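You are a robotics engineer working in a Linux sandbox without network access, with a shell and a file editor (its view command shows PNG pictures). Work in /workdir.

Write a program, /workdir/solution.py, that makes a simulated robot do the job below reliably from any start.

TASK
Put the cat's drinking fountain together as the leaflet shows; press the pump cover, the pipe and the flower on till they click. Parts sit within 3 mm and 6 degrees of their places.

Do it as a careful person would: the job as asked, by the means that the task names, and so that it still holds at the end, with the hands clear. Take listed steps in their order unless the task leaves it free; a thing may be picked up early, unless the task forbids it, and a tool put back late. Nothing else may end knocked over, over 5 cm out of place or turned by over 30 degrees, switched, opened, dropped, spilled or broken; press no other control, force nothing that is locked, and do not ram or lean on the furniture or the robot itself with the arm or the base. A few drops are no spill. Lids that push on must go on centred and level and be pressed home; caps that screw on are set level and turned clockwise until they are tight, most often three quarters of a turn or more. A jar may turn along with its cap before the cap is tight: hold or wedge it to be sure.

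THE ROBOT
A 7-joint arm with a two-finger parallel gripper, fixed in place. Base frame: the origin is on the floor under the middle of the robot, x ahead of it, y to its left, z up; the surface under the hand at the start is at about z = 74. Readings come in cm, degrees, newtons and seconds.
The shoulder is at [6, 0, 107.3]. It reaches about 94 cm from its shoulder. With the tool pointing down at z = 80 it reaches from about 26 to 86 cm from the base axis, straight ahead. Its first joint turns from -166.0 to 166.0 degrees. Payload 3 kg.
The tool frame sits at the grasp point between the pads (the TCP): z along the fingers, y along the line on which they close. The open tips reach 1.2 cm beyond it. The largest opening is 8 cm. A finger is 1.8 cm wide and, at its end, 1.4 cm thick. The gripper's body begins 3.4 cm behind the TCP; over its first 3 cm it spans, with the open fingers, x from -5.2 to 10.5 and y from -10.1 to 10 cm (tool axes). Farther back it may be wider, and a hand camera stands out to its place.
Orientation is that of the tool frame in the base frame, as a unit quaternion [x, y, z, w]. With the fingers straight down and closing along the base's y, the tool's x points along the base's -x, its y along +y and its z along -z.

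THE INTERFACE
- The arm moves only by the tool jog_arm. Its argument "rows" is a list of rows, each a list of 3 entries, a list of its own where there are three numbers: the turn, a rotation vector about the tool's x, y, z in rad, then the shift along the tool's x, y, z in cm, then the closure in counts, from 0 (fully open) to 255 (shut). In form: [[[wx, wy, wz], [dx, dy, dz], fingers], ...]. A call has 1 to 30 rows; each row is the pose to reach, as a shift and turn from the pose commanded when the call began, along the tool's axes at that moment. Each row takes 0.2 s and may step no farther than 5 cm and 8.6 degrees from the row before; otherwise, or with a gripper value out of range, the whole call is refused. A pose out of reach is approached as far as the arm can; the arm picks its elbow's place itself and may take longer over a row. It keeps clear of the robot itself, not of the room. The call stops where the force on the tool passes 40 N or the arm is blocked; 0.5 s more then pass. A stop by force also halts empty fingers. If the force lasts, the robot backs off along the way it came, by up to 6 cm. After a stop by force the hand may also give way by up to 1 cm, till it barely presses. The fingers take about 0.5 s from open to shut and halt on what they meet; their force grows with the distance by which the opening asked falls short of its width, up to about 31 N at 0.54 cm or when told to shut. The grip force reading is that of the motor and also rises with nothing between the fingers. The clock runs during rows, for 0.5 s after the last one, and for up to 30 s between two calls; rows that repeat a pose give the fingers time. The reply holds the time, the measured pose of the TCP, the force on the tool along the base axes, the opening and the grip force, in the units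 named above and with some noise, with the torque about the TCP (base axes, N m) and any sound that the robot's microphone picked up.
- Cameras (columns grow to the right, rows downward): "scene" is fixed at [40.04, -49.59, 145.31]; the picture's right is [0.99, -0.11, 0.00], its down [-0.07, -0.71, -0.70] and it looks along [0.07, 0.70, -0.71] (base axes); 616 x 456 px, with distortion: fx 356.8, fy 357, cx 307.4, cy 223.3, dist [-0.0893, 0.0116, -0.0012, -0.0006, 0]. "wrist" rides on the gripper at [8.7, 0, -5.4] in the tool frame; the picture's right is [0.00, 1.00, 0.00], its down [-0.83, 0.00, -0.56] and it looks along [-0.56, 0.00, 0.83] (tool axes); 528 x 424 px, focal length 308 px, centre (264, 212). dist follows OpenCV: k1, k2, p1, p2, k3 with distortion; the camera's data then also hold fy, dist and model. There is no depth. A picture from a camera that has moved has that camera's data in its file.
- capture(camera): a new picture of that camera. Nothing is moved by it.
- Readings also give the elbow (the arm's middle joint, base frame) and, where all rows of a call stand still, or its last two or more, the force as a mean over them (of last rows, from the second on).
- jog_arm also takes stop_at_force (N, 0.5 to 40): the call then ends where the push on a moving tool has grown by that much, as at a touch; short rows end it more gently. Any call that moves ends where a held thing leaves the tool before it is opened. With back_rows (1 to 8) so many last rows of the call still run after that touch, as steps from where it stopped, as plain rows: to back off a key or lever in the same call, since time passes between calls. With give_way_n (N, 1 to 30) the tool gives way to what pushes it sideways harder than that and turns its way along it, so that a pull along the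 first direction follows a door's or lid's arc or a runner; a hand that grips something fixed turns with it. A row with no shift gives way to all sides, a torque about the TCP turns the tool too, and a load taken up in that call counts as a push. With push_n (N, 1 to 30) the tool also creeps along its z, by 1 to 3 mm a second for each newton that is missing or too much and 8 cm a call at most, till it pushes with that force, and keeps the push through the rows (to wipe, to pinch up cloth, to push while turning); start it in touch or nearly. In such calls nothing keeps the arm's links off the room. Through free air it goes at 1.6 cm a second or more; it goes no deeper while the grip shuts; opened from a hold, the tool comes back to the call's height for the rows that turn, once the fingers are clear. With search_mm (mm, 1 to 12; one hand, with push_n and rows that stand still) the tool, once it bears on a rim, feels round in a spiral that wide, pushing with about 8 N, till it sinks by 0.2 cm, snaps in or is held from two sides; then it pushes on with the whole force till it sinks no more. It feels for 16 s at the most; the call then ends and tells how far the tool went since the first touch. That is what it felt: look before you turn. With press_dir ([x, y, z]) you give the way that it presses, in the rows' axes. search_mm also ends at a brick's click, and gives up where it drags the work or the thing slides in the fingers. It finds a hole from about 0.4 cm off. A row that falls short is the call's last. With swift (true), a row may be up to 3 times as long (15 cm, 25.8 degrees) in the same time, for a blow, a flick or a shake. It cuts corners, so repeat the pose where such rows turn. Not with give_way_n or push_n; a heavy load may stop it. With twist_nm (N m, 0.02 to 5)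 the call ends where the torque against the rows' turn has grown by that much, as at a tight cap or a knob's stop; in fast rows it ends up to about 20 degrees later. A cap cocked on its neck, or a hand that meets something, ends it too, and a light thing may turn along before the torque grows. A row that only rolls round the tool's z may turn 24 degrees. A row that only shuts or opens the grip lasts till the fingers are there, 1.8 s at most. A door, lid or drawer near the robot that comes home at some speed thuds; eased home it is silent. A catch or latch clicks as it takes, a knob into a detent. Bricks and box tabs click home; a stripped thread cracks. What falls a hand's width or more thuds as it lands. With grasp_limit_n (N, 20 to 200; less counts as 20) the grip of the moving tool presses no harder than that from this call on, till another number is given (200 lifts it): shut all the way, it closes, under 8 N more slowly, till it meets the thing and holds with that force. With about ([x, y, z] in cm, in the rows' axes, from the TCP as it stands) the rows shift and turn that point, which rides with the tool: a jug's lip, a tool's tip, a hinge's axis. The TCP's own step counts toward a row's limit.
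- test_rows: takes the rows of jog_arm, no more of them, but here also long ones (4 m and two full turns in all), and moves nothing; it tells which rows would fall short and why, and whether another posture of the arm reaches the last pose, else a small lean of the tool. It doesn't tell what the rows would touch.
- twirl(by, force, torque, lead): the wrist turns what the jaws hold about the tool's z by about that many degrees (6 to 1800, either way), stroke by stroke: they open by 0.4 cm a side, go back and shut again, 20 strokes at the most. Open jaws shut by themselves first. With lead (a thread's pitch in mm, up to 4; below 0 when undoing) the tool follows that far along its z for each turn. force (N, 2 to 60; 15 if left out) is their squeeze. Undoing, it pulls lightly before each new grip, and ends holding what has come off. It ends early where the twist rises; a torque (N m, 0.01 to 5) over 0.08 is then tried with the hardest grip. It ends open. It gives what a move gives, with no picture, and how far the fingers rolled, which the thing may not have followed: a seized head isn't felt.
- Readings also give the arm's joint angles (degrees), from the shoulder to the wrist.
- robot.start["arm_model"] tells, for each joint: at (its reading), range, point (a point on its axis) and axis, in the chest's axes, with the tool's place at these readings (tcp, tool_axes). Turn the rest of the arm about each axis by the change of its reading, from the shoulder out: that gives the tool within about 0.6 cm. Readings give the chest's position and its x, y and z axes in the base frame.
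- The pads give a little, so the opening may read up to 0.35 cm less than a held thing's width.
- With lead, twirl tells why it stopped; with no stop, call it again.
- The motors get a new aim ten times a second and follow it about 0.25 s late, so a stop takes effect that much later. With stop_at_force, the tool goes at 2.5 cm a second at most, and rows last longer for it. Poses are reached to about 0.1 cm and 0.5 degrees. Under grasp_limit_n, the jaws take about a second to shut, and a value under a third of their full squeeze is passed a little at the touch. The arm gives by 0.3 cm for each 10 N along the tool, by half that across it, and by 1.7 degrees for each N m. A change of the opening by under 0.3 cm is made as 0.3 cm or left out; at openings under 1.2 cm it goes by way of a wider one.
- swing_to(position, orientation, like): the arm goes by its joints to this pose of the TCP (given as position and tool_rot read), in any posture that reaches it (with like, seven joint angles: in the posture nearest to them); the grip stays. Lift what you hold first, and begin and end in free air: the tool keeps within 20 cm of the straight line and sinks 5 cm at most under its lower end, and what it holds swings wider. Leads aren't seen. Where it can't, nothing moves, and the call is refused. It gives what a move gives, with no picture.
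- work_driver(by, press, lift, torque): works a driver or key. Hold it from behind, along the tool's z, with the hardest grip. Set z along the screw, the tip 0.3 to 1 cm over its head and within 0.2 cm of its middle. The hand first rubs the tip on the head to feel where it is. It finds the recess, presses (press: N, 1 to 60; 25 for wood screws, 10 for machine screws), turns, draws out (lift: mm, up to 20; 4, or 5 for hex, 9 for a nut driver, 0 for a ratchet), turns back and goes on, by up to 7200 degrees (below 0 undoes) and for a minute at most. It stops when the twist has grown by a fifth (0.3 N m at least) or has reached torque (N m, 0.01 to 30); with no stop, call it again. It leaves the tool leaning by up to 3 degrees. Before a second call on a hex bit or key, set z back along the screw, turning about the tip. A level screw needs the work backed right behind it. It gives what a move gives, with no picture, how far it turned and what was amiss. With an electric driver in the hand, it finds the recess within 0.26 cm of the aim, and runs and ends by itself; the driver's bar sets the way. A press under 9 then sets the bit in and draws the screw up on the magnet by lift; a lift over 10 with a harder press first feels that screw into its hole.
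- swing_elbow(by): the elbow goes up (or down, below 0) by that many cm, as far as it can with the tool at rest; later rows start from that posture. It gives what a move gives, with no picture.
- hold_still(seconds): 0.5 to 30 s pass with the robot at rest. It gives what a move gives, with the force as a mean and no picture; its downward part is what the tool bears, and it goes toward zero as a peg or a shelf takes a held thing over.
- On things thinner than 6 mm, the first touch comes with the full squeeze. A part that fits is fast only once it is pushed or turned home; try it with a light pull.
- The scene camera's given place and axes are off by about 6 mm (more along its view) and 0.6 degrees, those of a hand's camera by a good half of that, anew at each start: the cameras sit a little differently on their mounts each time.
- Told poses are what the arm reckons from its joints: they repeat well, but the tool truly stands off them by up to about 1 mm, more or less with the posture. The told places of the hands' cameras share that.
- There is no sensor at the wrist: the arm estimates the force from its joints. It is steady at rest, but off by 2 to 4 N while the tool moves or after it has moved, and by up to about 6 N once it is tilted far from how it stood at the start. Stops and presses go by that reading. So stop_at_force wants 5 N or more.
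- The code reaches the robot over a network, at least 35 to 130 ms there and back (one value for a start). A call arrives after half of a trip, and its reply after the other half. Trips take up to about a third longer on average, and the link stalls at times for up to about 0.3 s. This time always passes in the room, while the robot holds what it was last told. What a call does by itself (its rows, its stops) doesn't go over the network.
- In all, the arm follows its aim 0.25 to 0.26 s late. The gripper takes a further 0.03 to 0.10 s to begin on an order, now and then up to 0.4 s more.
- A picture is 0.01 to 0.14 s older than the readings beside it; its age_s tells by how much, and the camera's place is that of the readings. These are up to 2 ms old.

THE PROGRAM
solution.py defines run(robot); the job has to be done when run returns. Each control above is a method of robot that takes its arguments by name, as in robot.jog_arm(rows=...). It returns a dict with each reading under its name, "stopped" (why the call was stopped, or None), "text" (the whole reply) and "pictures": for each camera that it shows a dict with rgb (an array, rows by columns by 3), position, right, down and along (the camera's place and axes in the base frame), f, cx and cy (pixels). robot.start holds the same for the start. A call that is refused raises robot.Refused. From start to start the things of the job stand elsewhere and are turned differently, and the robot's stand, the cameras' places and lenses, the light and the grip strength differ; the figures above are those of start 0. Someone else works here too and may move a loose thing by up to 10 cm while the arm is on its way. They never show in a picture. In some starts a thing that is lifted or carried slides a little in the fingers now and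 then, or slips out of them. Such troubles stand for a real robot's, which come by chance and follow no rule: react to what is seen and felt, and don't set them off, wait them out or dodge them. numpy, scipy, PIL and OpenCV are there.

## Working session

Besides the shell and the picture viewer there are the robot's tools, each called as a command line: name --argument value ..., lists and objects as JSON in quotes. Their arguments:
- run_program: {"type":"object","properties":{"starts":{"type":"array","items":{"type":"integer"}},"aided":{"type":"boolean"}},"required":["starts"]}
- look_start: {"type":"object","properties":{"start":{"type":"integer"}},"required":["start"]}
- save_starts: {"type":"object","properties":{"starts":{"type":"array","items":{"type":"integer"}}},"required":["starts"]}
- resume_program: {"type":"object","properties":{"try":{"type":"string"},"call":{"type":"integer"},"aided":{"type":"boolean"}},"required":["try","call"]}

Start 0 reads:
time_s: 0.0
position: [35.54, 32.99, 106.37]
tool_rot: [0.0, 1.0, 0.0, 0.0]
ft_force: [0.0, 0.0, 0.0]
torque: [0.0, 0.0, 0.0]
finger_gap: 7.99
finger_force: 0.1
joint angles: [48.0, -17.5, 0.1, 138.7, 0.0, 58.8, 48.1]
elbow: [4.9, -1.19, 139.88]
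chest position: [-0.0, 0.0, 107.31]
chest axes: [[1.0, 0.0, 0.0], [0.0, 1.0, 0.0], [0.0, 0.0, 1.0]]
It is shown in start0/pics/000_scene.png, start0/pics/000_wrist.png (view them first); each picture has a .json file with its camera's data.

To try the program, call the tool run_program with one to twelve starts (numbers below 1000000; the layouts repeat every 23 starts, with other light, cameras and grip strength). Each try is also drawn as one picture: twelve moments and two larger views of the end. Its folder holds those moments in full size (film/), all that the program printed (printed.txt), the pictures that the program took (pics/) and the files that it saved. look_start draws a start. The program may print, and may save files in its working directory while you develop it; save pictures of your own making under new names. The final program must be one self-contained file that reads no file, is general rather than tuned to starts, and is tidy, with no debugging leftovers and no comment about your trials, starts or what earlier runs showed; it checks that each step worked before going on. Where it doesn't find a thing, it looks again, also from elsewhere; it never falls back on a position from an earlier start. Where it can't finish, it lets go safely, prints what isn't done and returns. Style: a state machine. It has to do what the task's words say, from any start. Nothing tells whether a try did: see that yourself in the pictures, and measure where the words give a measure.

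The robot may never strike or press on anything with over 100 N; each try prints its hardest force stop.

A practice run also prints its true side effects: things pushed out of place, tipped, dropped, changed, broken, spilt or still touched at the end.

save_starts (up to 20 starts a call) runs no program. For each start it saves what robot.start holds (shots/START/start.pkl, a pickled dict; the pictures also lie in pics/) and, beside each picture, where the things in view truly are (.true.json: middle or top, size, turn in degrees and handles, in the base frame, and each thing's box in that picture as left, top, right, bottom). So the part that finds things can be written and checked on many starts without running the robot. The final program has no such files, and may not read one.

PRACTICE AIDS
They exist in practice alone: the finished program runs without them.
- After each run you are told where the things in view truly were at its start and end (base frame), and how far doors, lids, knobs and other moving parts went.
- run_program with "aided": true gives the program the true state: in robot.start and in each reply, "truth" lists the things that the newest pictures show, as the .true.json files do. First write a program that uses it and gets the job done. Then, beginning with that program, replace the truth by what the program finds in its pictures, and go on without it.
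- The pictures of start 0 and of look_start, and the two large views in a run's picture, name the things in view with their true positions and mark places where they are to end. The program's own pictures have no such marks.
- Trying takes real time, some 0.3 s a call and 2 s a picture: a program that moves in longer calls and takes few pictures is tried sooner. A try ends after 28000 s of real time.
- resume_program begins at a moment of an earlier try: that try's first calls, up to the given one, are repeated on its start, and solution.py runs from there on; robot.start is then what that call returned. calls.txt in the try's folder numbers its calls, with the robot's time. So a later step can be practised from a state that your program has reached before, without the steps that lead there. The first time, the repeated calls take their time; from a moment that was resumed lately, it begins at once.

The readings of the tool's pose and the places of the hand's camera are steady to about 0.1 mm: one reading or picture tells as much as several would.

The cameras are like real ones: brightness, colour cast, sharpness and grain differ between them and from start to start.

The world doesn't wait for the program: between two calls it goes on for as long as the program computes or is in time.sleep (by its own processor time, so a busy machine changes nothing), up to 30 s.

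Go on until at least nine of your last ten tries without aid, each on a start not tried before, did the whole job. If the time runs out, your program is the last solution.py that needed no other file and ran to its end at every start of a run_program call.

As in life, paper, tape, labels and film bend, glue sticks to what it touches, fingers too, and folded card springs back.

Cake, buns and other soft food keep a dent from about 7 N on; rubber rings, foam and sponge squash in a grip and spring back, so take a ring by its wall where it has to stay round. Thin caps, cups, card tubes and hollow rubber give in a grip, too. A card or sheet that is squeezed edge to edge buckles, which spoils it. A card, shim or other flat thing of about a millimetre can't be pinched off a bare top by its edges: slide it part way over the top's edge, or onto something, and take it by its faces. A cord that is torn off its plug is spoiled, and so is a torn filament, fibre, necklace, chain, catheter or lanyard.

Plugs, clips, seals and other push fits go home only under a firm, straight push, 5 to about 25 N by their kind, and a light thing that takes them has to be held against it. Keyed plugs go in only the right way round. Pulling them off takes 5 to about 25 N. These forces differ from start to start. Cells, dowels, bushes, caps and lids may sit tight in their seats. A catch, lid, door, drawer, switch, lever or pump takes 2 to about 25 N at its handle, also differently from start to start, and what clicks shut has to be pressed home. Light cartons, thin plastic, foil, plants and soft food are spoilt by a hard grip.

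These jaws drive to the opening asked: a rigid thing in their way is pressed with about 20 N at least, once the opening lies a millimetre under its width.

```bash
cd /workdir; ls -laR . | head -50; cat start0/pics/*.json
```

```text
.:
total 16
drwxr-xr-x  4 agent agent 4096 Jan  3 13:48 .
drwxr-xr-x 22 root  root  4096 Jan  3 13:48 ..
drwxr-xr-x  2 agent agent 4096 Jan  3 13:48 pics
drwxr-xr-x  3 agent agent 4096 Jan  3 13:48 start0

./pics:
total 8
drwxr-xr-x 2 agent agent 4096 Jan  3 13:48 .
drwxr-xr-x 4 agent agent 4096 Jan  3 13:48 ..

./start0:
total 12
drwxr-xr-x 3 agent agent 4096 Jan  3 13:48 .
drwxr-xr-x 4 agent agent 4096 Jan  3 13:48 ..
drwxr-xr-x 2 agent agent 4096 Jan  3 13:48 pics

./start0/pics:
total 712
drwxr-xr-x 2 agent agent   4096 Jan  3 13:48 .
drwxr-xr-x 3 agent agent   4096 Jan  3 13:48 ..
-rw-r--r-- 1 agent agent    277 Jan  1  1970 000_scene.json
-rw-r--r-- 1 agent agent 432516 Jan  1  1970 000_scene.png
-rw-r--r-- 1 agent agent    193 Jan  1  1970 000_wrist.json
-rw-r--r-- 1 agent agent 275324 Jan  1  1970 000_wrist.png
{"position": [40.04, -49.59, 145.31], "right": [0.9945, -0.1052, 0.0], "down": [-0.0748, -0.7074, -0.7028], "along": [0.0739, 0.6989, -0.7113], "f": 356.8, "cx": 307.4, "cy": 223.3, "fy": 357.0, "dist": [-0.0893, 0.0116, -0.0012, -0.0006, 0], "model": "radial", "age_s": 0.073}{"position": [26.95, 32.94, 111.59], "right": [-0.0006, 1.0, -0.0017], "down": [0.8267, 0.0015, 0.5625], "along": [0.5625, -0.001, -0.8267], "f": 307.8, "cx": 264.0, "cy": 212.0, "age_s": 0.05}
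```

View /workdir/start0/pics/000_scene.png

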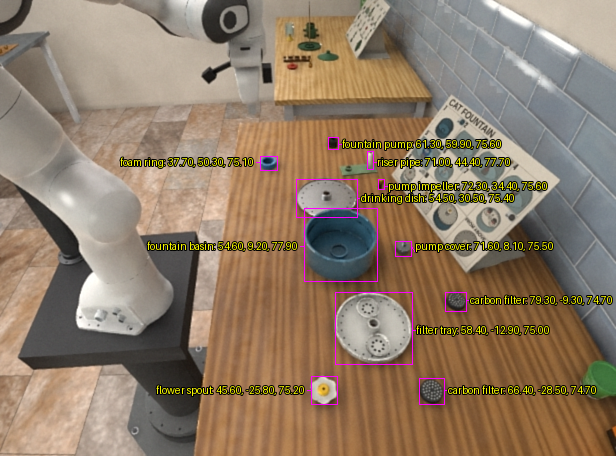

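View /workdir/start0/pics/000_wrist.png

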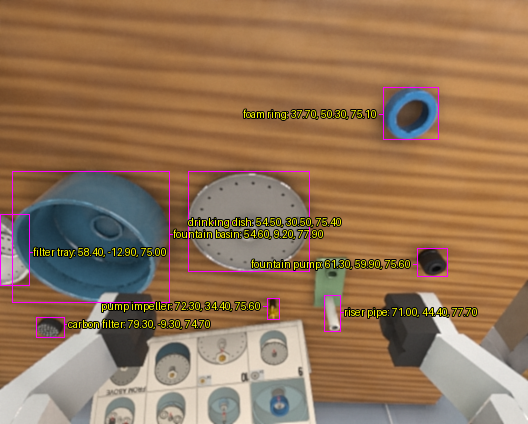

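save_starts --starts '[0,1,2,3,4,5,6,7,8,9,10,11]'

```text
shots/0: start.pkl, pics/000_scene.true.json, pics/000_wrist.true.json
shots/1: start.pkl, pics/000_scene.true.json, pics/000_wrist.true.json
shots/2: start.pkl, pics/000_scene.true.json, pics/000_wrist.true.json
shots/3: start.pkl, pics/000_scene.true.json, pics/000_wrist.true.json
shots/4: start.pkl, pics/000_scene.true.json, pics/000_wrist.true.json
shots/5: start.pkl, pics/000_scene.true.json, pics/000_wrist.true.json
shots/6: start.pkl, pics/000_scene.true.json, pics/000_wrist.true.json
shots/7: start.pkl, pics/000_scene.true.json, pics/000_wrist.true.json
shots/8: start.pkl, pics/000_scene.true.json, pics/000_wrist.true.json
shots/9: start.pkl, pics/000_scene.true.json, pics/000_wrist.true.json
shots/10: start.pkl, pics/000_scene.true.json, pics/000_wrist.true.json
shots/11: start.pkl, pics/000_scene.true.json, pics/000_wrist.true.json
```

look_start --start 1

```text
time_s: 0.0
position: [38.69, 36.84, 103.18]
tool_rot: [0.0, 1.0, 0.0, 0.0]
ft_force: [0.0, 0.0, 0.0]
torque: [0.0, 0.0, 0.0]
finger_gap: 8.0
finger_force: 0.1
joint angles: [47.5, -6.8, 0.9, 132.5, 0.1, 54.2, 48.3]
elbow: [8.91, 3.41, 139.7]
chest position: [-0.01, -0.01, 107.3]
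chest axes: [[1.0, 0.0, 0.0], [0.0, 1.0, 0.0], [0.0, 0.0, 1.0]]
pictures: runs/002_start1/pics/000_scene.png, runs/002_start1/pics/000_wrist.png
```

```bash
cd /workdir; ls -R shots/0 runs; cat shots/0/pics/000_scene.true.json; echo; cat shots/0/pics/000_wrist.true.json; python3 -c "
import pickle
d=pickle.load(open('shots/0/start.pkl','rb'))
for k,v in d.items():
    if k!='pictures': print(k, v)
print({k:{a:(b.shape if hasattr(b,'shape') else b) for a,b in v.items()} for k,v in d['pictures'].items()})
"; nproc; free -g; python3 -V; pip list 2>/dev/null
```

```text
runs:
002_start1

runs/002_start1:
pics

runs/002_start1/pics:
000_scene.json
000_scene.png
000_wrist.json
000_wrist.png

shots/0:
pics
start.pkl

shots/0/pics:
000_scene.json
000_scene.png
000_scene.true.json
000_wrist.json
000_wrist.png
000_wrist.true.json
{"time_s": 0.0, "things": [{"name": "fountain basin", "centre": [54.6, 9.2, 77.9], "size": [17.8, 17.8, 7.8], "yaw": -100.0, "tilt": 0, "foot_top_z": [74.0, 81.8], "box": [304, 208, 377, 281]}, {"name": "fountain pump", "centre": [61.3, 59.9, 75.6], "size": [3.6, 3.6, 3.2], "yaw": -137.0, "tilt": 0, "foot_top_z": [74.0, 77.2], "box": [328, 137, 338, 149]}, {"name": "pump impeller", "centre": [72.3, 34.4, 75.6], "size": [2.1, 2.1, 3.2], "yaw": 36.0, "tilt": 0, "foot_top_z": [74.0, 77.2], "box": [378, 179, 384, 189]}, {"name": "foam ring", "centre": [37.7, 50.3, 75.1], "size": [5.4, 5.4, 2.2], "yaw": -175.0, "tilt": 0, "foot_top_z": [74.0, 76.2], "box": [260, 156, 277, 170]}, {"name": "filter tray", "centre": [58.4, -12.9, 75.0], "size": [16.5, 16.5, 2.0], "yaw": 91.0, "tilt": 0, "foot_top_z": [74.0, 76.0], "box": [335, 292, 412, 364]}, {"name": "carbon filter", "centre": [66.4, -28.5, 74.7], "size": [4.4, 4.4, 1.5], "yaw": 6.0, "tilt": 0, "foot_top_z": [74.0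, 75.5], "box": [419, 378, 444, 404]}, {"name": "carbon filter", "centre": [79.3, -9.3, 74.7], "size": [4.4, 4.4, 1.5], "yaw": 95.0, "tilt": 0, "foot_top_z": [74.0, 75.5], "box": [445, 292, 466, 311]}, {"name": "drinking dish", "centre": [54.5, 30.5, 75.4], "size": [17.8, 17.8, 2.8], "yaw": 84.0, "tilt": 0, "foot_top_z": [74.0, 76.8], "box": [296, 179, 357, 217]}, {"name": "pump cover", "centre": [71.6, 8.1, 75.5], "size": [3.6, 3.6, 3.1], "yaw": 102.0, "tilt": 0, "foot_top_z": [74.0, 77.1], "box": [395, 241, 411, 256]}, {"name": "riser pipe", "centre": [71.0, 44.4, 77.7], "size": [1.5, 1.5, 6.2], "yaw": -87.0, "tilt": 0, "foot_top_z": [74.6, 80.8], "box": [367, 151, 373, 169]}, {"name": "flower spout", "centre": [45.6, -25.8, 75.2], "size": [4.8, 4.8, 2.4], "yaw": 103.0, "tilt": 0, "foot_top_z": [74.0, 76.4], "box": [311, 376, 337, 404]}]}
{"time_s": 0.0, "things": [{"name": "fountain basin", "centre": [54.6, 9.2, 77.9], "size": [17.8, 17.8, 7.8], "yaw": -100.0, "tilt": 0, "foot_top_z": [74.0, 81.8], "box": [12, 171, 169, 302]}, {"name": "fountain pump", "centre": [61.3, 59.9, 75.6], "size": [3.6, 3.6, 3.2], "yaw": -137.0, "tilt": 0, "foot_top_z": [74.0, 77.2], "box": [417, 248, 447, 276]}, {"name": "pump impeller", "centre": [72.3, 34.4, 75.6], "size": [2.1, 2.1, 3.2], "yaw": 36.0, "tilt": 0, "foot_top_z": [74.0, 77.2], "box": [267, 298, 279, 319]}, {"name": "foam ring", "centre": [37.7, 50.3, 75.1], "size": [5.4, 5.4, 2.2], "yaw": -175.0, "tilt": 0, "foot_top_z": [74.0, 76.2], "box": [383, 87, 438, 139]}, {"name": "filter tray", "centre": [58.4, -12.9, 75.0], "size": [16.5, 16.5, 2.0], "yaw": 91.0, "tilt": 0, "foot_top_z": [74.0, 76.0], "box": [0, 214, 29, 285]}, {"name": "carbon filter", "centre": [66.4, -28.5, 74.7], "size": [4.4, 4.4, 1.5], "yaw": 6.0, "tilt": 0, "foot_top_z":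 [74.0, 75.5]}, {"name": "carbon filter", "centre": [79.3, -9.3, 74.7], "size": [4.4, 4.4, 1.5], "yaw": 95.0, "tilt": 0, "foot_top_z": [74.0, 75.5], "box": [36, 317, 64, 337]}, {"name": "drinking dish", "centre": [54.5, 30.5, 75.4], "size": [17.8, 17.8, 2.8], "yaw": 84.0, "tilt": 0, "foot_top_z": [74.0, 76.8], "box": [188, 171, 309, 271]}, {"name": "pump cover", "centre": [71.6, 8.1, 75.5], "size": [3.6, 3.6, 3.1], "yaw": 102.0, "tilt": 0, "foot_top_z": [74.0, 77.1]}, {"name": "riser pipe", "centre": [71.0, 44.4, 77.7], "size": [1.5, 1.5, 6.2], "yaw": -87.0, "tilt": 0, "foot_top_z": [74.6, 80.8], "box": [324, 295, 340, 331]}, {"name": "flower spout", "centre": [45.6, -25.8, 75.2], "size": [4.8, 4.8, 2.4], "yaw": 103.0, "tilt": 0, "foot_top_z": [74.0, 76.4]}]}stopped None
text time_s: 0.0
position: [35.54, 32.99, 106.37]
tool_rot: [0.0, 1.0, 0.0, 0.0]
ft_force: [0.0, 0.0, 0.0]
torque: [0.0, 0.0, 0.0]
finger_gap: 7.99
finger_force: 0.1
joint angles: [48.0, -17.5, 0.1, 138.7, 0.0, 58.8, 48.1]
elbow: [4.9, -1.19, 139.88]
chest position: [-0.0, 0.0, 107.31]
chest axes: [[1.0, 0.0, 0.0], [0.0, 1.0, 0.0], [0.0, 0.0, 1.0]]
time_s 0.0
position [35.54, 32.99, 106.37]
tool_rot [0.0, 1.0, 0.0, 0.0]
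ft_force [0.0, 0.0, 0.0]
torque [0.0, 0.0, 0.0]
finger_gap 7.99
finger_force 0.1
joint angles [48.0, -17.5, 0.1, 138.7, 0.0, 58.8, 48.1]
elbow [4.9, -1.19, 139.88]
chest position [-0.0, 0.0, 107.31]
chest axes [[1.0, 0.0, 0.0], [0.0, 1.0, 0.0], [0.0, 0.0, 1.0]]
arm_model {'at': [48.0, -17.46, 0.13, 138.68, 0.01, 58.77, 48.08], 'range': [[-164.0, 164.0], [-99.0, 99.0], [-164.0, 164.0], [6.0, 174.0], [-164.0, 164.0], [-33.0, 179.0], [-209.0, 119.0]], 'point': [[6.0, 0.0, 0.0], [6.0, 0.0, 0.0], [-0.34, -7.04, 30.14], [4.91, -1.18, 32.62], [29.69, 26.44, 19.77], [29.69, 26.44, 19.77], [35.57, 32.99, 9.07]], 'axis': [[0.0, 0.0, 1.0], [-0.7431, 0.6692, 0.0], [-0.2007, -0.2229, 0.9539], [-0.7445, 0.6676, -0.0007], [0.5711, 0.6364, -0.5184], [-0.7444, 0.6677, -0.0004], [0.0003, -0.0003, -1.0]], 'slides': [False, False, False, False, False, False, False], 'tcp': [35.58, 32.99, -0.93], 'tool_axes': [[-1.0, -0.0005, -0.0003], [-0.0005, 1.0, -0.0003], [0.0003, -0.0003, -1.0]]}
{'scene': {'position': (3,), 'right': (3,), 'down': (3,), 'along': (3,), 'f': 356.8, 'cx': 307.4, 'cy': 223.3, 'fy': 357.0, 'dist': (5,), 'model': 'radial', 'age_s': 0.073, 'rgb': (456, 616, 3)}, 'wrist': {'position': (3,), 'right': (3,), 'down': (3,), 'along': (3,), 'f': 307.8, 'cx': 264.0, 'cy': 212.0, 'age_s': 0.05, 'rgb': (424, 528, 3)}}
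2
               total        used        free      shared  buff/cache   available
Mem:               3           0           3           0           0           3
Swap:              0           0           0
Python 3.13.15
```

View /workdir/runs/002_start1/pics/000_scene.png

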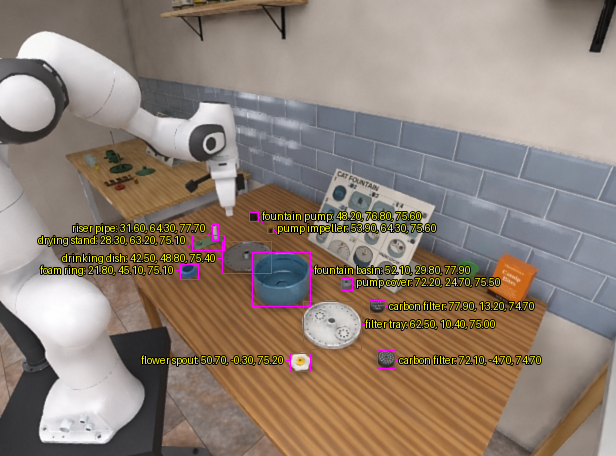

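```bash
cd /workdir; cat > mont.py <<'E'
import sys,cv2,numpy as np
def mont(files,out,cols=3,scale=1.0):
    ims=[cv2.imread(f) if isinstance(f,str) else f for f in files]
    ims=[cv2.resize(i,None,fx=scale,fy=scale,interpolation=cv2.INTER_CUBIC if scale>1 else cv2.INTER_AREA) if scale!=1 else i for i in ims]
    h=max(i.shape[0] for i in ims); w=max(i.shape[1] for i in ims)
    rows=(len(ims)+cols-1)//cols
    M=np.zeros((rows*h,cols*w,3),np.uint8)
    for k,i in enumerate(ims):
        M[k//cols*h:k//cols*h+i.shape[0],k%cols*w:k%cols*w+i.shape[1]]=i
    cv2.imwrite(out,M)
if __name__=='__main__':
    mont(sys.argv[4:],sys.argv[1],int(sys.argv[2]),float(sys.argv[3]))
E
python3 mont.py pics/m1.png 3 1 shots/{0,1,2,3,4,5,6,7,8}/pics/000_scene.png
python3 - <<'E'
import json,pickle
for s in range(12):
    d=pickle.load(open(f'shots/{s}/start.pkl','rb'))
    T={}
    for c in ('scene','wrist'):
        for t in json.load(open(f'shots/{s}/pics/000_{c}.true.json'))['things']:
            T[(t['name'],tuple(t['centre']))]=t
    print(s,d['position'],d['chest position'],d['pictures']['scene']['position'],d['pictures']['scene']['f'],d['pictures']['wrist']['f'])
    for k in sorted(T): t=T[k]; print('   ',t['name'],t['centre'],t['size'],t['yaw'],t['tilt'],t['foot_top_z'])
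    if s==4: break
E
python3 -c "import cv2,scipy,numpy;print(cv2.__version__,scipy.__version__,numpy.__version__)"; python3 -c "import torch" ; python3 -c "import sklearn"; which gcc g++
```

```text
0 [35.54, 32.99, 106.37] [-0.0, 0.0, 107.31] [ 40.04 -49.59 145.31] 356.8 307.8
    carbon filter [66.4, -28.5, 74.7] [4.4, 4.4, 1.5] 6.0 0 [74.0, 75.5]
    carbon filter [79.3, -9.3, 74.7] [4.4, 4.4, 1.5] 95.0 0 [74.0, 75.5]
    drinking dish [54.5, 30.5, 75.4] [17.8, 17.8, 2.8] 84.0 0 [74.0, 76.8]
    filter tray [58.4, -12.9, 75.0] [16.5, 16.5, 2.0] 91.0 0 [74.0, 76.0]
    flower spout [45.6, -25.8, 75.2] [4.8, 4.8, 2.4] 103.0 0 [74.0, 76.4]
    foam ring [37.7, 50.3, 75.1] [5.4, 5.4, 2.2] -175.0 0 [74.0, 76.2]
    fountain basin [54.6, 9.2, 77.9] [17.8, 17.8, 7.8] -100.0 0 [74.0, 81.8]
    fountain pump [61.3, 59.9, 75.6] [3.6, 3.6, 3.2] -137.0 0 [74.0, 77.2]
    pump cover [71.6, 8.1, 75.5] [3.6, 3.6, 3.1] 102.0 0 [74.0, 77.1]
    pump impeller [72.3, 34.4, 75.6] [2.1, 2.1, 3.2] 36.0 0 [74.0, 77.2]
    riser pipe [71.0, 44.4, 77.7] [1.5, 1.5, 6.2] -87.0 0 [74.6, 80.8]
1 [38.69, 36.84, 103.18] [-0.01, -0.01, 107.3] [ 40.12 -49.52 145.43] 322.2 307.8
    carbon filter [72.1, -4.7, 74.7] [4.4, 4.4, 1.5] -158.0 0 [74.0, 75.5]
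    carbon filter [77.9, 13.2, 74.7] [4.4, 4.4, 1.5] 44.0 0 [74.0, 75.5]
    drinking dish [42.5, 48.8, 75.4] [17.8, 17.8, 2.8] -56.0 0 [74.0, 76.8]
    drying stand [28.3, 63.2, 75.1] [12.0, 5.0, 2.2] -161.0 0 [74.0, 76.2]
    filter tray [62.5, 10.4, 75.0] [16.5, 16.5, 2.0] 119.0 0 [74.0, 76.0]
    flower spout [50.7, -0.3, 75.2] [4.8, 4.8, 2.4] -46.0 0 [74.0, 76.4]
    foam ring [21.8, 45.1, 75.1] [5.4, 5.4, 2.2] 39.0 0 [74.0, 76.2]
    fountain basin [52.1, 29.8, 77.9] [17.8, 17.8, 7.8] -58.0 0 [74.0, 81.8]
    fountain pump [48.2, 76.8, 75.6] [3.6, 3.6, 3.2] 114.0 0 [74.0, 77.2]
    pump cover [72.2, 24.7, 75.5] [3.6, 3.6, 3.1] -1.0 0 [74.0, 77.1]
    pump impeller [53.9, 64.3, 75.6] [2.1, 2.1, 3.2] 107.0 0 [74.0, 77.2]
    riser pipe [31.6, 64.3, 77.7] [1.5, 1.5, 6.2] -71.0 0 [74.6, 80.8]
2 [47.44, 10.14, 104.58] [-0.01, -0.01, 107.3] [ 39.94  64.62 129.29] 257.4 307.8
    carbon filter [56.8, -19.5, 74.7] [4.4, 4.4, 1.5] 122.0 0 [74.0, 75.5]
    carbon filter [70.8, -16.6, 74.7] [4.4, 4.4, 1.5] 107.0 0 [74.0, 75.5]
    drinking dish [43.7, 37.7, 75.4] [17.8, 17.8, 2.8] -49.0 0 [74.0, 76.8]
    filter tray [71.9, 4.9, 75.0] [16.5, 16.5, 2.0] -167.0 0 [74.0, 76.0]
    flower spout [81.0, -17.8, 75.2] [4.8, 4.8, 2.4] 172.0 0 [74.0, 76.4]
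    foam ring [31.2, 55.1, 75.1] [5.4, 5.4, 2.2] -145.0 0 [74.0, 76.2]
    fountain basin [56.5, 20.3, 77.9] [17.8, 17.8, 7.8] -58.0 0 [74.0, 81.8]
    fountain pump [59.0, 58.9, 75.6] [3.6, 3.6, 3.2] -42.0 0 [74.0, 77.2]
    pump cover [88.5, 12.5, 75.5] [3.6, 3.6, 3.1] -67.0 0 [74.0, 77.1]
    pump impeller [71.6, 35.3, 75.6] [2.1, 2.1, 3.2] -23.0 0 [74.0, 77.2]
    riser pipe [49.7, 62.9, 77.7] [1.5, 1.5, 6.2] -53.0 0 [74.6, 80.8]
3 [38.45, -28.5, 100.93] [0.0, 0.01, 107.29] [  5.44  49.65 129.54] 342.9 307.8
    carbon filter [34.3, -48.7, 74.7] [4.4, 4.4, 1.5] 110.0 0 [74.0, 75.5]
    carbon filter [73.4, -53.0, 74.7] [4.4, 4.4, 1.5] -140.0 0 [74.0, 75.5]
    drinking dish [45.0, 0.6, 75.4] [17.8, 17.8, 2.8] -91.0 0 [74.0, 76.8]
    filter tray [49.4, -44.4, 75.0] [16.5, 16.5, 2.0] -8.0 0 [74.0, 76.0]
    flower spout [55.8, -60.7, 75.2] [4.8, 4.8, 2.4] -134.0 0 [74.0, 76.4]
    foam ring [81.1, 8.2, 75.1] [5.4, 5.4, 2.2] -37.0 0 [74.0, 76.2]
    fountain basin [54.6, -25.1, 77.9] [17.8, 17.8, 7.8] -102.0 0 [74.0, 81.8]
    fountain pump [45.5, 15.6, 75.6] [3.6, 3.6, 3.2] 117.0 0 [74.0, 77.2]
    pump cover [31.4, -31.2, 75.5] [3.6, 3.6, 3.1] 89.0 0 [74.0, 77.1]
    pump impeller [81.8, -0.5, 75.6] [2.1, 2.1, 3.2] -18.0 0 [74.0, 77.2]
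    riser pipe [71.5, 5.9, 77.7] [1.5, 1.5, 6.2] -95.0 0 [74.6, 80.8]
4 [41.68, -23.11, 100.38] [-0.02, -0.01, 107.31] [ 40.1   49.7  145.23] 331.0 307.8
    carbon filter [66.1, -23.6, 74.7] [4.4, 4.4, 1.5] 27.0 0 [74.0, 75.5]
    carbon filter [80.3, -15.3, 74.7] [4.4, 4.4, 1.5] -86.0 0 [74.0, 75.5]
    drinking dish [44.7, 30.9, 75.4] [17.8, 17.8, 2.8] -69.0 0 [74.0, 76.8]
    filter tray [72.2, -2.2, 75.0] [16.5, 16.5, 2.0] 11.0 0 [74.0, 76.0]
    flower spout [87.3, 2.0, 75.2] [4.8, 4.8, 2.4] -160.0 0 [74.0, 76.4]
    foam ring [29.4, 43.0, 75.1] [5.4, 5.4, 2.2] -37.0 0 [74.0, 76.2]
    fountain basin [61.6, 15.9, 77.9] [17.8, 17.8, 7.8] -59.0 0 [74.0, 81.8]
    fountain pump [70.2, 53.7, 75.6] [3.6, 3.6, 3.2] -15.0 0 [74.0, 77.2]
    pump cover [74.5, 22.9, 75.5] [3.6, 3.6, 3.1] 34.0 0 [74.0, 77.1]
    pump impeller [54.5, 43.6, 75.6] [2.1, 2.1, 3.2] -109.0 0 [74.0, 77.2]
    riser pipe [49.0, 52.7, 77.7] [1.5, 1.5, 6.2] -57.0 0 [74.6, 80.8]
4.12.0 1.16.1 2.3.5Traceback (most recent call last):
  File "<string>", line 1, in <module>
    import torch
ModuleNotFoundError: No module named 'torch'
Traceback (most recent call last):
  File "<string>", line 1, in <module>
    import sklearn
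ModuleNotFoundError: No module named 'sklearn'
which: no gcc in (/usr/local/sbin:/usr/local/bin:/usr/sbin:/usr/bin:/sbin:/bin)
which: no g++ in (/usr/local/sbin:/usr/local/bin:/usr/sbin:/usr/bin:/sbin:/bin)
```

View /workdir/pics/m1.png

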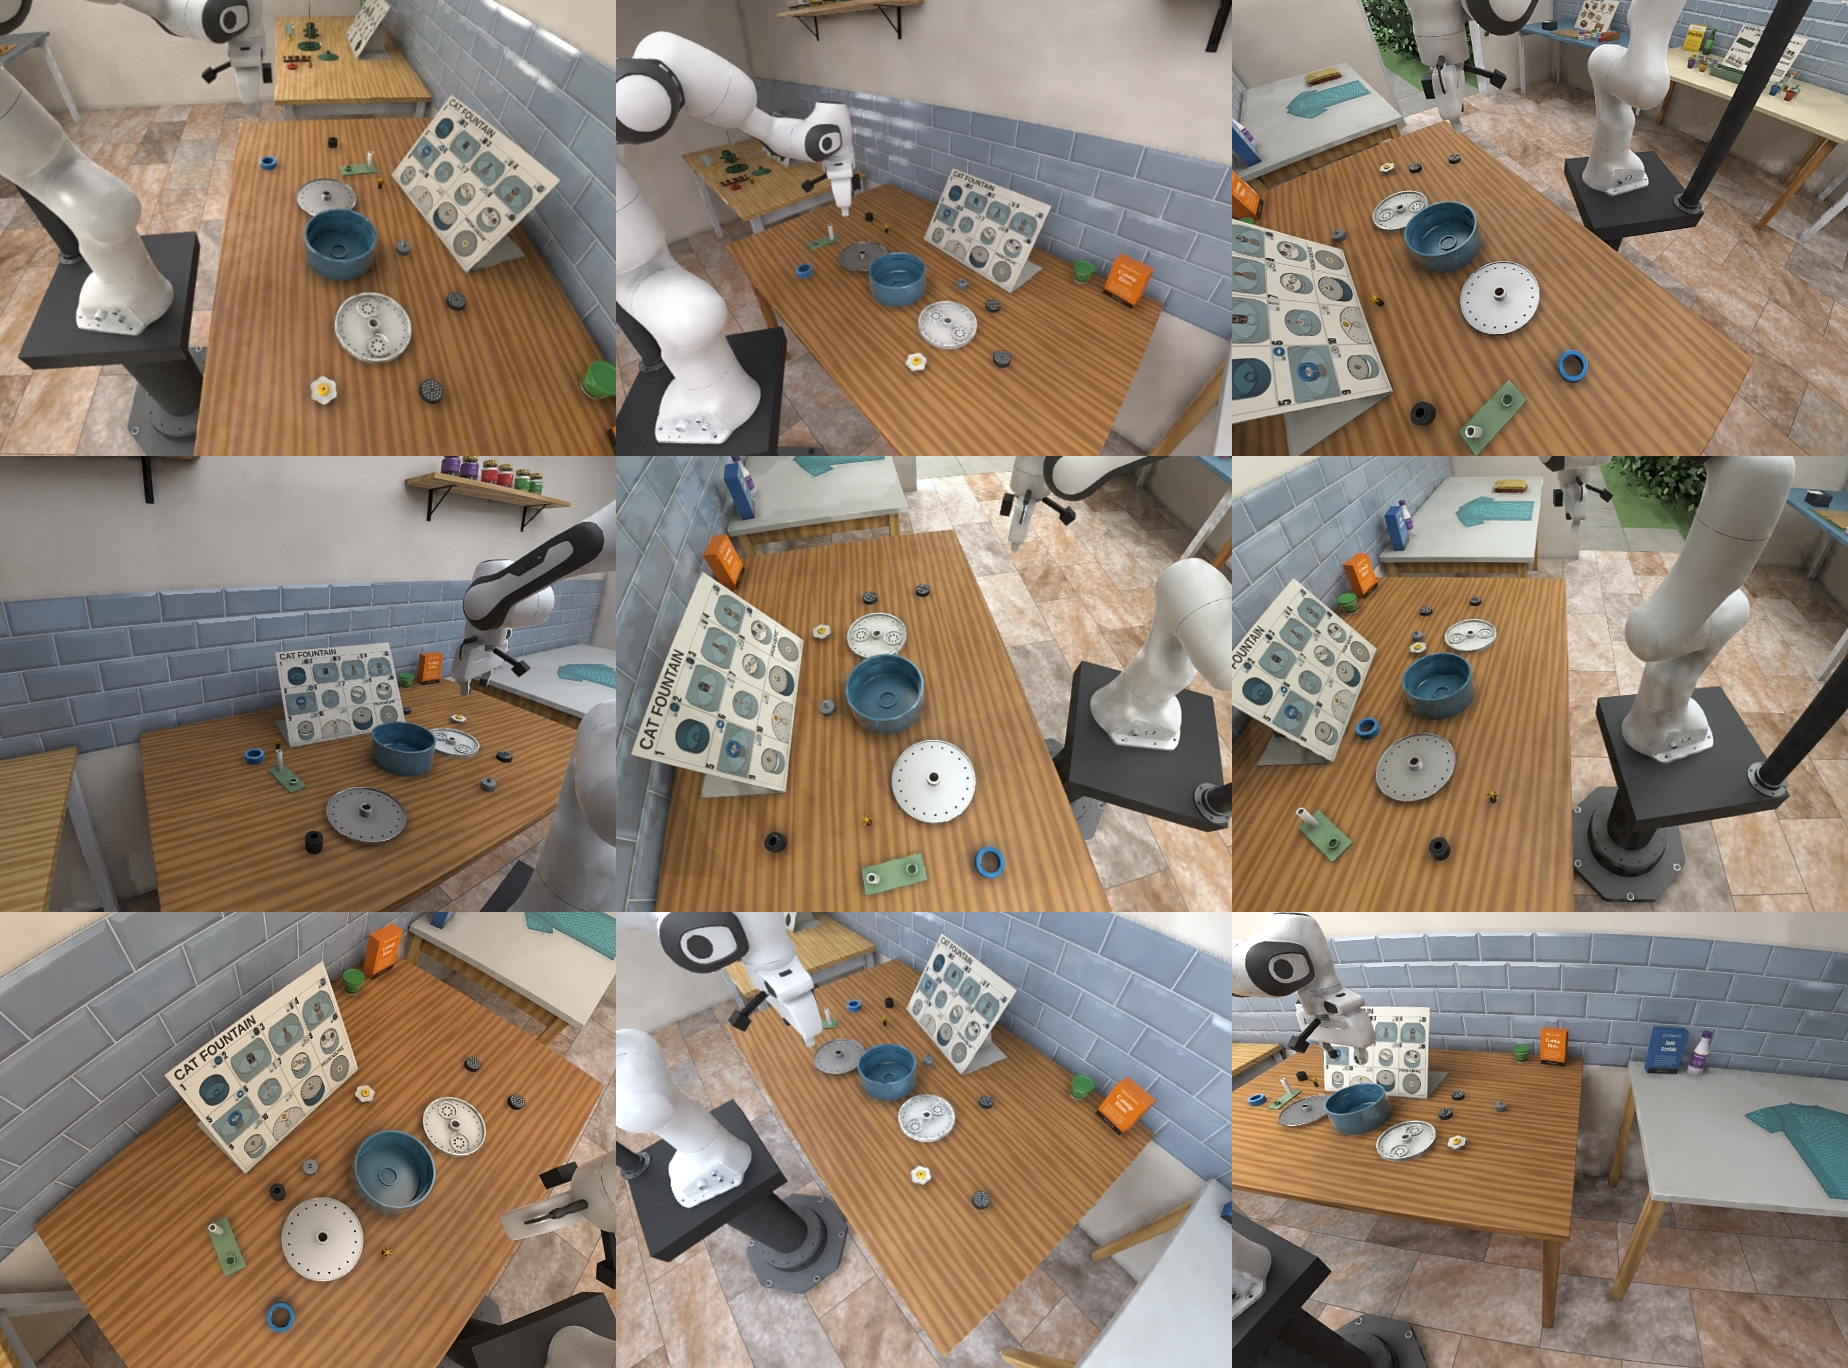

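```bash
cd /workdir; cat > geo.py <<'E'
import numpy as np, cv2, json
def cam(f):
    c=json.load(open(f)); return c
def ray(c,uv):
    uv=np.atleast_2d(np.array(uv,float))
    K=np.array([[c['f'],0,c['cx']],[0,c.get('fy',c['f']),c['cy']],[0,0,1]])
    d=np.array(c.get('dist',[0,0,0,0,0]),float)
    n=cv2.undistortPoints(uv.reshape(-1,1,2),K,d).reshape(-1,2)
    R=np.array([c['right'],c['down'],c['along']])
    return np.c_[n,np.ones(len(n))]@R
def onz(c,uv,z):
    r=ray(c,uv); p=np.array(c['position'])
    return p+r*((z-p[2])/r[:,2])[:,None]
def proj(c,P):
    P=np.atleast_2d(np.array(P,float))
    R=np.array([c['right'],c['down'],c['along']])
    q=(P-np.array(c['position']))@R.T
    x=q[:,0]/q[:,2]; y=q[:,1]/q[:,2]
    k1,k2,p1,p2,k3=c.get('dist',[0,0,0,0,0])
    r2=x*x+y*y; s=1+k1*r2+k2*r2*r2+k3*r2**3
    xd=x*s+2*p1*x*y+p2*(r2+2*x*x); yd=y*s+p1*(r2+2*y*y)+2*p2*x*y
    return np.c_[xd*c['f']+c['cx'],yd*c.get('fy',c['f'])+c['cy']]
E
python3 - <<'E'
from geo import *
c=cam('shots/0/pics/000_scene.json')
print(onz(c,[[468,272],[392,175]],74.3))
for z in (90,94,96,98,100): print(z,onz(c,[[560,178],[451,93]],z))
import pickle
for s in range(12):
    d=pickle.load(open(f'shots/{s}/start.pkl','rb'))
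    print(s,{k:v for k,v in d['pictures']['wrist'].items() if k!='rgb'}, d['position'])
E
```

```text
[[85.72850813 -1.1838586  74.3       ]
 [77.12326914 39.23152985 74.3       ]]
90 [[113.7289944   14.33230888  90.        ]
 [103.37361472  63.99279147  90.        ]]
94 [[108.39983191   9.70946969  94.        ]
 [ 98.79334969  55.77852342  94.        ]]
96 [[105.73525066   7.3980501   96.        ]
 [ 96.50321717  51.67138939  96.        ]]
98 [[103.07066941   5.0866305   98.        ]
 [ 94.21308466  47.56425537  98.        ]]
100 [[100.40608817   2.77521091 100.        ]
 [ 91.92295214  43.45712134 100.        ]]
0 {'position': array([ 26.95,  32.94, 111.59]), 'right': array([-6.0e-04,  1.0e+00, -1.7e-03]), 'down': array([0.8267, 0.0015, 0.5625]), 'along': array([ 0.5625, -0.001 , -0.8267]), 'f': 307.8, 'cx': 264.0, 'cy': 212.0, 'age_s': 0.05} [35.54, 32.99, 106.37]
1 {'position': array([ 30.08,  36.82, 108.4 ]), 'right': array([ 4.0e-04,  1.0e+00, -2.2e-03]), 'down': array([8.268e-01, 8.000e-04, 5.625e-01]), 'along': array([ 0.5625, -0.002 , -0.8268]), 'f': 307.8, 'cx': 264.0, 'cy': 212.0, 'age_s': 0.022} [38.69, 36.84, 103.18]
2 {'position': array([ 38.8 ,  10.13, 109.8 ]), 'right': array([ 1.e-04,  1.e+00, -3.e-04]), 'down': array([8.271e-01, 1.000e-04, 5.619e-01]), 'along': array([ 5.619e-01, -4.000e-04, -8.271e-01]), 'f': 307.8, 'cx': 264.0, 'cy': 212.0, 'age_s': 0.039} [47.44, 10.14, 104.58]
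3 {'position': array([ 29.83, -28.52, 106.17]), 'right': array([-6.0e-04,  1.0e+00, -1.3e-03]), 'down': array([0.8265, 0.0012, 0.5629]), 'along': array([ 5.629e-01, -8.000e-04, -8.265e-01]), 'f': 307.8, 'cx': 264.0, 'cy': 212.0, 'age_s': 0.019} [38.45, -28.5, 100.93]
4 {'position': array([ 33.06, -23.12, 105.62]), 'right': array([ 0.0022,  1.    , -0.0011]), 'down': array([ 0.8279, -0.0012,  0.561 ]), 'along': array([ 0.561 , -0.0022, -0.8279]), 'f': 307.8, 'cx': 264.0, 'cy': 212.0, 'age_s': 0.018} [41.68, -23.11, 100.38]
5 {'position': array([  9.99, -49.59, 113.42]), 'right': array([-0.0011,  1.    , -0.0019]), 'down': array([0.8271, 0.0021, 0.5621]), 'along': array([ 0.5621, -0.001 , -0.8271]), 'f': 307.8, 'cx': 264.0, 'cy': 212.0, 'age_s': 0.084} [18.6, -49.56, 108.18]
6 {'position': array([ 29.46,  13.69, 106.31]), 'right': array([1.6e-03, 1.0e+00, 2.0e-04]), 'down': array([ 0.8272, -0.0014,  0.562 ]), 'along': array([ 5.620e-01, -7.000e-04, -8.272e-01]), 'f': 307.8, 'cx': 264.0, 'cy': 212.0, 'age_s': 0.105} [38.07, 13.69, 101.07]
7 {'position': array([ 27.98,  -9.37, 112.54]), 'right': array([8.0e-04, 1.0e+00, 1.2e-03]), 'down': array([ 0.8258, -0.0013,  0.5641]), 'along': array([ 5.641e-01,  5.000e-04, -8.258e-01]), 'f': 307.8, 'cx': 264.0, 'cy': 212.0, 'age_s': 0.037} [36.61, -9.37, 107.31]
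8 {'position': array([ 41.19,  -0.29, 106.08]), 'right': array([0.0016, 1.    , 0.0016]), 'down': array([ 0.8258, -0.0022,  0.564 ]), 'along': array([ 5.640e-01,  4.000e-04, -8.258e-01]), 'f': 307.8, 'cx': 264.0, 'cy': 212.0, 'age_s': 0.046} [49.85, -0.25, 100.85]
9 {'position': array([ 26.52, -33.44, 112.28]), 'right': array([-3.e-04,  1.e+00,  5.e-04]), 'down': array([ 8.270e-01, -1.000e-04,  5.622e-01]), 'along': array([ 5.622e-01,  6.000e-04, -8.270e-01]), 'f': 307.8, 'cx': 264.0, 'cy': 212.0, 'age_s': 0.077} [35.17, -33.43, 107.05]
10 {'position': array([ 36.99, -16.59, 108.45]), 'right': array([2.e-04, 1.e+00, 0.e+00]), 'down': array([ 8.277e-01, -2.000e-04,  5.613e-01]), 'along': array([ 5.613e-01, -1.000e-04, -8.277e-01]), 'f': 307.8, 'cx': 264.0, 'cy': 212.0, 'age_s': 0.015} [45.58, -16.57, 103.29]
11 {'position': array([ 22.98, -22.17, 114.77]), 'right': array([ 0.0019,  1.    , -0.0022]), 'down': array([ 8.264e-01, -4.000e-04,  5.630e-01]), 'along': array([ 0.563 , -0.0028, -0.8264]), 'f': 307.8, 'cx': 264.0, 'cy': 212.0, 'age_s': 0.133} [31.63, -22.15, 109.53]
```

```bash
cd /workdir; cat > lib.py <<'E'
import numpy as np, cv2
from scipy.spatial.transform import Rotation as Rot
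DOWN=Rot.from_quat([0,1,0,0])
def down(yaw,pitch=0):
    return Rot.from_euler('z',yaw,degrees=True)*Rot.from_euler('y',-pitch,degrees=True)*DOWN
CAM=np.array([8.7,0,-5.4]); ALONG=np.array([-0.5625,0,0.8268])
class Arm:
    def __init__(s,robot):
        s.r=robot; s.last=robot.start
        s.p=np.array(robot.start['position'],float); s.R=Rot.from_quat(robot.start['tool_rot']); s.g=int(round(255*(1-robot.start['finger_gap']/8))); s.g=max(0,s.g)
    def rows(s,pts,step=4.5,turn=8.0):
        rows=[]; p0,R0=s.p,s.R
        for p,R in pts:
            p=np.array(p,float); rv=(R0.inv()*R).as_rotvec()
            n=max(1,int(np.ceil(max(np.linalg.norm(p-p0)/step,np.degrees(np.linalg.norm(rv))/turn))))
            for k in range(1,n+1):
                rows.append((p0+(p-p0)*k/n,R0*Rot.from_rotvec(rv*k/n)))
            p0,R0=p,R
        return rows
    def send(s,poses,g=None,**kw):
        if g is not None: s.g=g
        while poses:
            ch,poses=poses[:30],poses[30:]
            rows=[[list(map(float,(s.R.inv()*R).as_rotvec())),list(map(float,s.R.inv().apply(p-s.p))),int(s.g)] for p,R in ch]
            s.last=s.r.jog_arm(rows=rows,**kw)
            s.p,s.R=ch[-1]
            if s.last['stopped'] or 'push_n' in kw or 'give_way_n' in kw or np.linalg.norm(np.array(s.last['position'])-s.p)>0.6:
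                s.p=np.array(s.last['position'],float); s.R=Rot.from_quat(s.last['tool_rot']); break
        return s.last
    def go(s,p,R=None,g=None,step=4.5,**kw):
        return s.send(s.rows([(p,R if R is not None else s.R)],step),g,**kw)
    def look(s,target,R,dist):
        cp=np.array(target)-R.apply(ALONG)*dist
        return s.go(cp-R.apply(CAM),R)
E
cat > explore1.py <<'E'
def run(robot):
    a=Arm(robot)
    print(robot.start.get('truth'))
    c=np.array([88.2,20.3,87.7]); u=np.array([-0.208,0.978,0]); v=np.array([0.444,0.094,0.891])
    R=down(12,29)
    r=a.look(c,R,32); print(r['text'], r.keys(), r['pictures'].keys())
    r=robot.capture(camera='wrist'); print(r['text'], r.keys())
    for dv in (6,-3):
        for du in (-11,0,11):
            r=a.look(c+u*du+v*(dv+(-3 if dv>0 else -3)),R,17); print(r['text'])
            robot.capture(camera='wrist')
E
cat lib.py explore1.py > solution.py
```

```text
(no output)
```

run_program --starts '[0]' --aided true

```text
start 0: the program ran to its end; ended at 13 s after 14 calls; force stops 0; side effects: none; picture: runs/003_start0/film.png
truly, at the start (base frame, cm): fountain basin middle [54.6, 9.2, 77.9], turned -100.0 degrees; fountain pump middle [61.3, 59.9, 75.6], turned -137.0 degrees; pump impeller middle [72.3, 34.4, 75.6], turned 36.0 degrees; foam ring middle [37.7, 50.3, 75.1], turned -175.0 degrees; filter tray middle [58.4, -12.9, 75.0], turned 91.0 degrees; carbon filter middle [66.4, -28.5, 74.7], turned 6.0 degrees; carbon filter middle [79.3, -9.3, 74.7], turned 95.0 degrees; drinking dish middle [54.5, 30.5, 75.4], turned 84.0 degrees; pump cover middle [71.6, 8.1, 75.5], turned 102.0 degrees; riser pipe middle [71.0, 44.4, 77.7], turned -87.0 degrees; flower spout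 middle [45.6, -25.8, 75.2], turned 103.0 degrees
truly, at the end (base frame, cm): fountain basin middle [54.6, 9.2, 77.9], turned -100.0 degrees; fountain pump middle [61.3, 59.9, 75.6], turned -137.0 degrees; pump impeller middle [72.3, 34.4, 75.6], turned 36.0 degrees; foam ring middle [37.7, 50.3, 75.1], turned -175.0 degrees; filter tray middle [58.4, -12.9, 75.0], turned 91.0 degrees; carbon filter middle [66.4, -28.5, 74.7], turned 6.0 degrees; carbon filter middle [79.3, -9.3, 74.7], turned 95.0 degrees; drinking dish middle [54.5, 30.5, 75.4], turned 84.0 degrees; pump cover middle [71.6, 8.1, 75.5], turned 102.0 degrees; riser pipe middle [71.0, 44.4, 77.7], turned -87.0 degrees; flower spout middle [45.6, -25.8, 75.2], turned 103.0 degrees; leaflet middle [91.0, 21.1, 87.3], turned -79.0 degrees; drying stand middle [67.5, 44.3, 75.1], turned -177.0 degrees

tool_rot: [-0.102, 0.963, 0.026, 0.247]
ft_force: [-0.5, 1.3, 1.4]
torque: [-0.33, -0.07, 0.18]
finger_gap: 7.99
finger_force: 0.0
joint angles: [11.8, 41.7, -7.1, 81.3, 14.2, 29.2, -15.1]
elbow: [32.79, 4.5, 125.41]
joints allow a turn about the tool's z of: [150.0, -220.0]
chest position: [0.01, 0.0, 107.31]
chest axes: [[1.0, -0.0001, 0.0], [0.0001, 1.0, 0.0], [0.0, 0.0, 1.0]]
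time_s: 6.2
position: [84.75, 19.63, 97.49]
tool_rot: [-0.101, 0.963, 0.024, 0.247]
ft_force: [-0.1, -0.1, 3.3]
torque: [-0.08, -0.05, 0.14]
finger_gap: 7.99
finger_force: 0.0
joint angles: [22.5, 41.4, -10.5, 82.6, 9.8, 28.0, -3.1]
elbow: [31.5, 8.91, 125.6]
joints allow a turn about the tool's z of: [140.0, -240.0]
chest position: [0.01, -0.01, 107.31]
chest axes: [[1.0, 0.0, -0.0001], [0.0, 1.0, 0.0001], [0.0001, -0.0001, 1.0]]
time_s: 7.5
position: [82.42, 30.46, 97.57]
tool_rot: [-0.102, 0.963, 0.025, 0.247]
ft_force: [-0.3, 2.1, 1.4]
torque: [-0.36, -0.01, 0.0]
finger_gap: 7.99
finger_force: 0.1
joint angles: [32.4, 44.1, -13.5, 78.3, 5.8, 30.2, 8.7]
elbow: [30.49, 13.2, 124.4]
joints allow a turn about the tool's z of: [130.0, -240.0]
chest position: [-0.0, 0.0, 107.31]
chest axes: [[1.0, 0.0, 0.0], [0.0, 1.0, 0.0], [0.0, 0.0, 1.0]]
time_s: 9.5
position: [82.98, 8.01, 89.53]
tool_rot: [-0.102, 0.963, 0.026, 0.248]
ft_force: [-0.5, 1.3, 2.1]
torque: [-0.16, 0.0, 0.08]
finger_gap: 7.99
finger_force: 0.0
joint angles: [8.9, 41.8, -2.7, 94.0, 14.9, 15.9, -18.0]
elbow: [33.0, 3.81, 125.31]
joints allow a turn about the tool's z of: [160.0, -240.0]
chest position: [-0.0, -0.01, 107.31]
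chest axes: [[1.0, -0.0002, 0.0], [0.0002, 1.0, 0.0], [0.0, 0.0, 1.0]]
time_s: 10.7
position: [80.72, 18.73, 89.6]
tool_rot: [-0.101, 0.963, 0.024, 0.248]
ft_force: [-0.1, 1.1, 2.9]
torque: [-0.23, -0.11, 0.13]
finger_gap: 7.99
finger_force: 0.1
joint angles: [22.5, 41.5, -8.8, 95.3, 11.8, 15.0, -5.2]
elbow: [31.49, 9.21, 125.61]
joints allow a turn about the tool's z of: [150.0, -250.0]
chest position: [-0.0, -0.01, 107.31]
chest axes: [[1.0, 0.0, 0.0], [0.0, 1.0, 0.0], [0.0, 0.0, 1.0]]
time_s: 12.8
position: [78.5, 29.41, 89.52]
tool_rot: [-0.102, 0.963, 0.025, 0.247]
ft_force: [-1.5, 1.4, 1.4]
torque: [-0.2, -0.15, 0.13]
finger_gap: 7.99
finger_force: 0.1
joint angles: [34.8, 44.2, -14.2, 91.6, 8.9, 17.2, 7.1]
elbow: [29.9, 14.2, 124.41]
joints allow a turn about the tool's z of: [140.0, -260.0]
chest position: [-0.0, 0.0, 107.31]
chest axes: [[1.0, 0.0, 0.0], [0.0, 1.0, 0.0], [0.0, 0.0, 1.0]]
```

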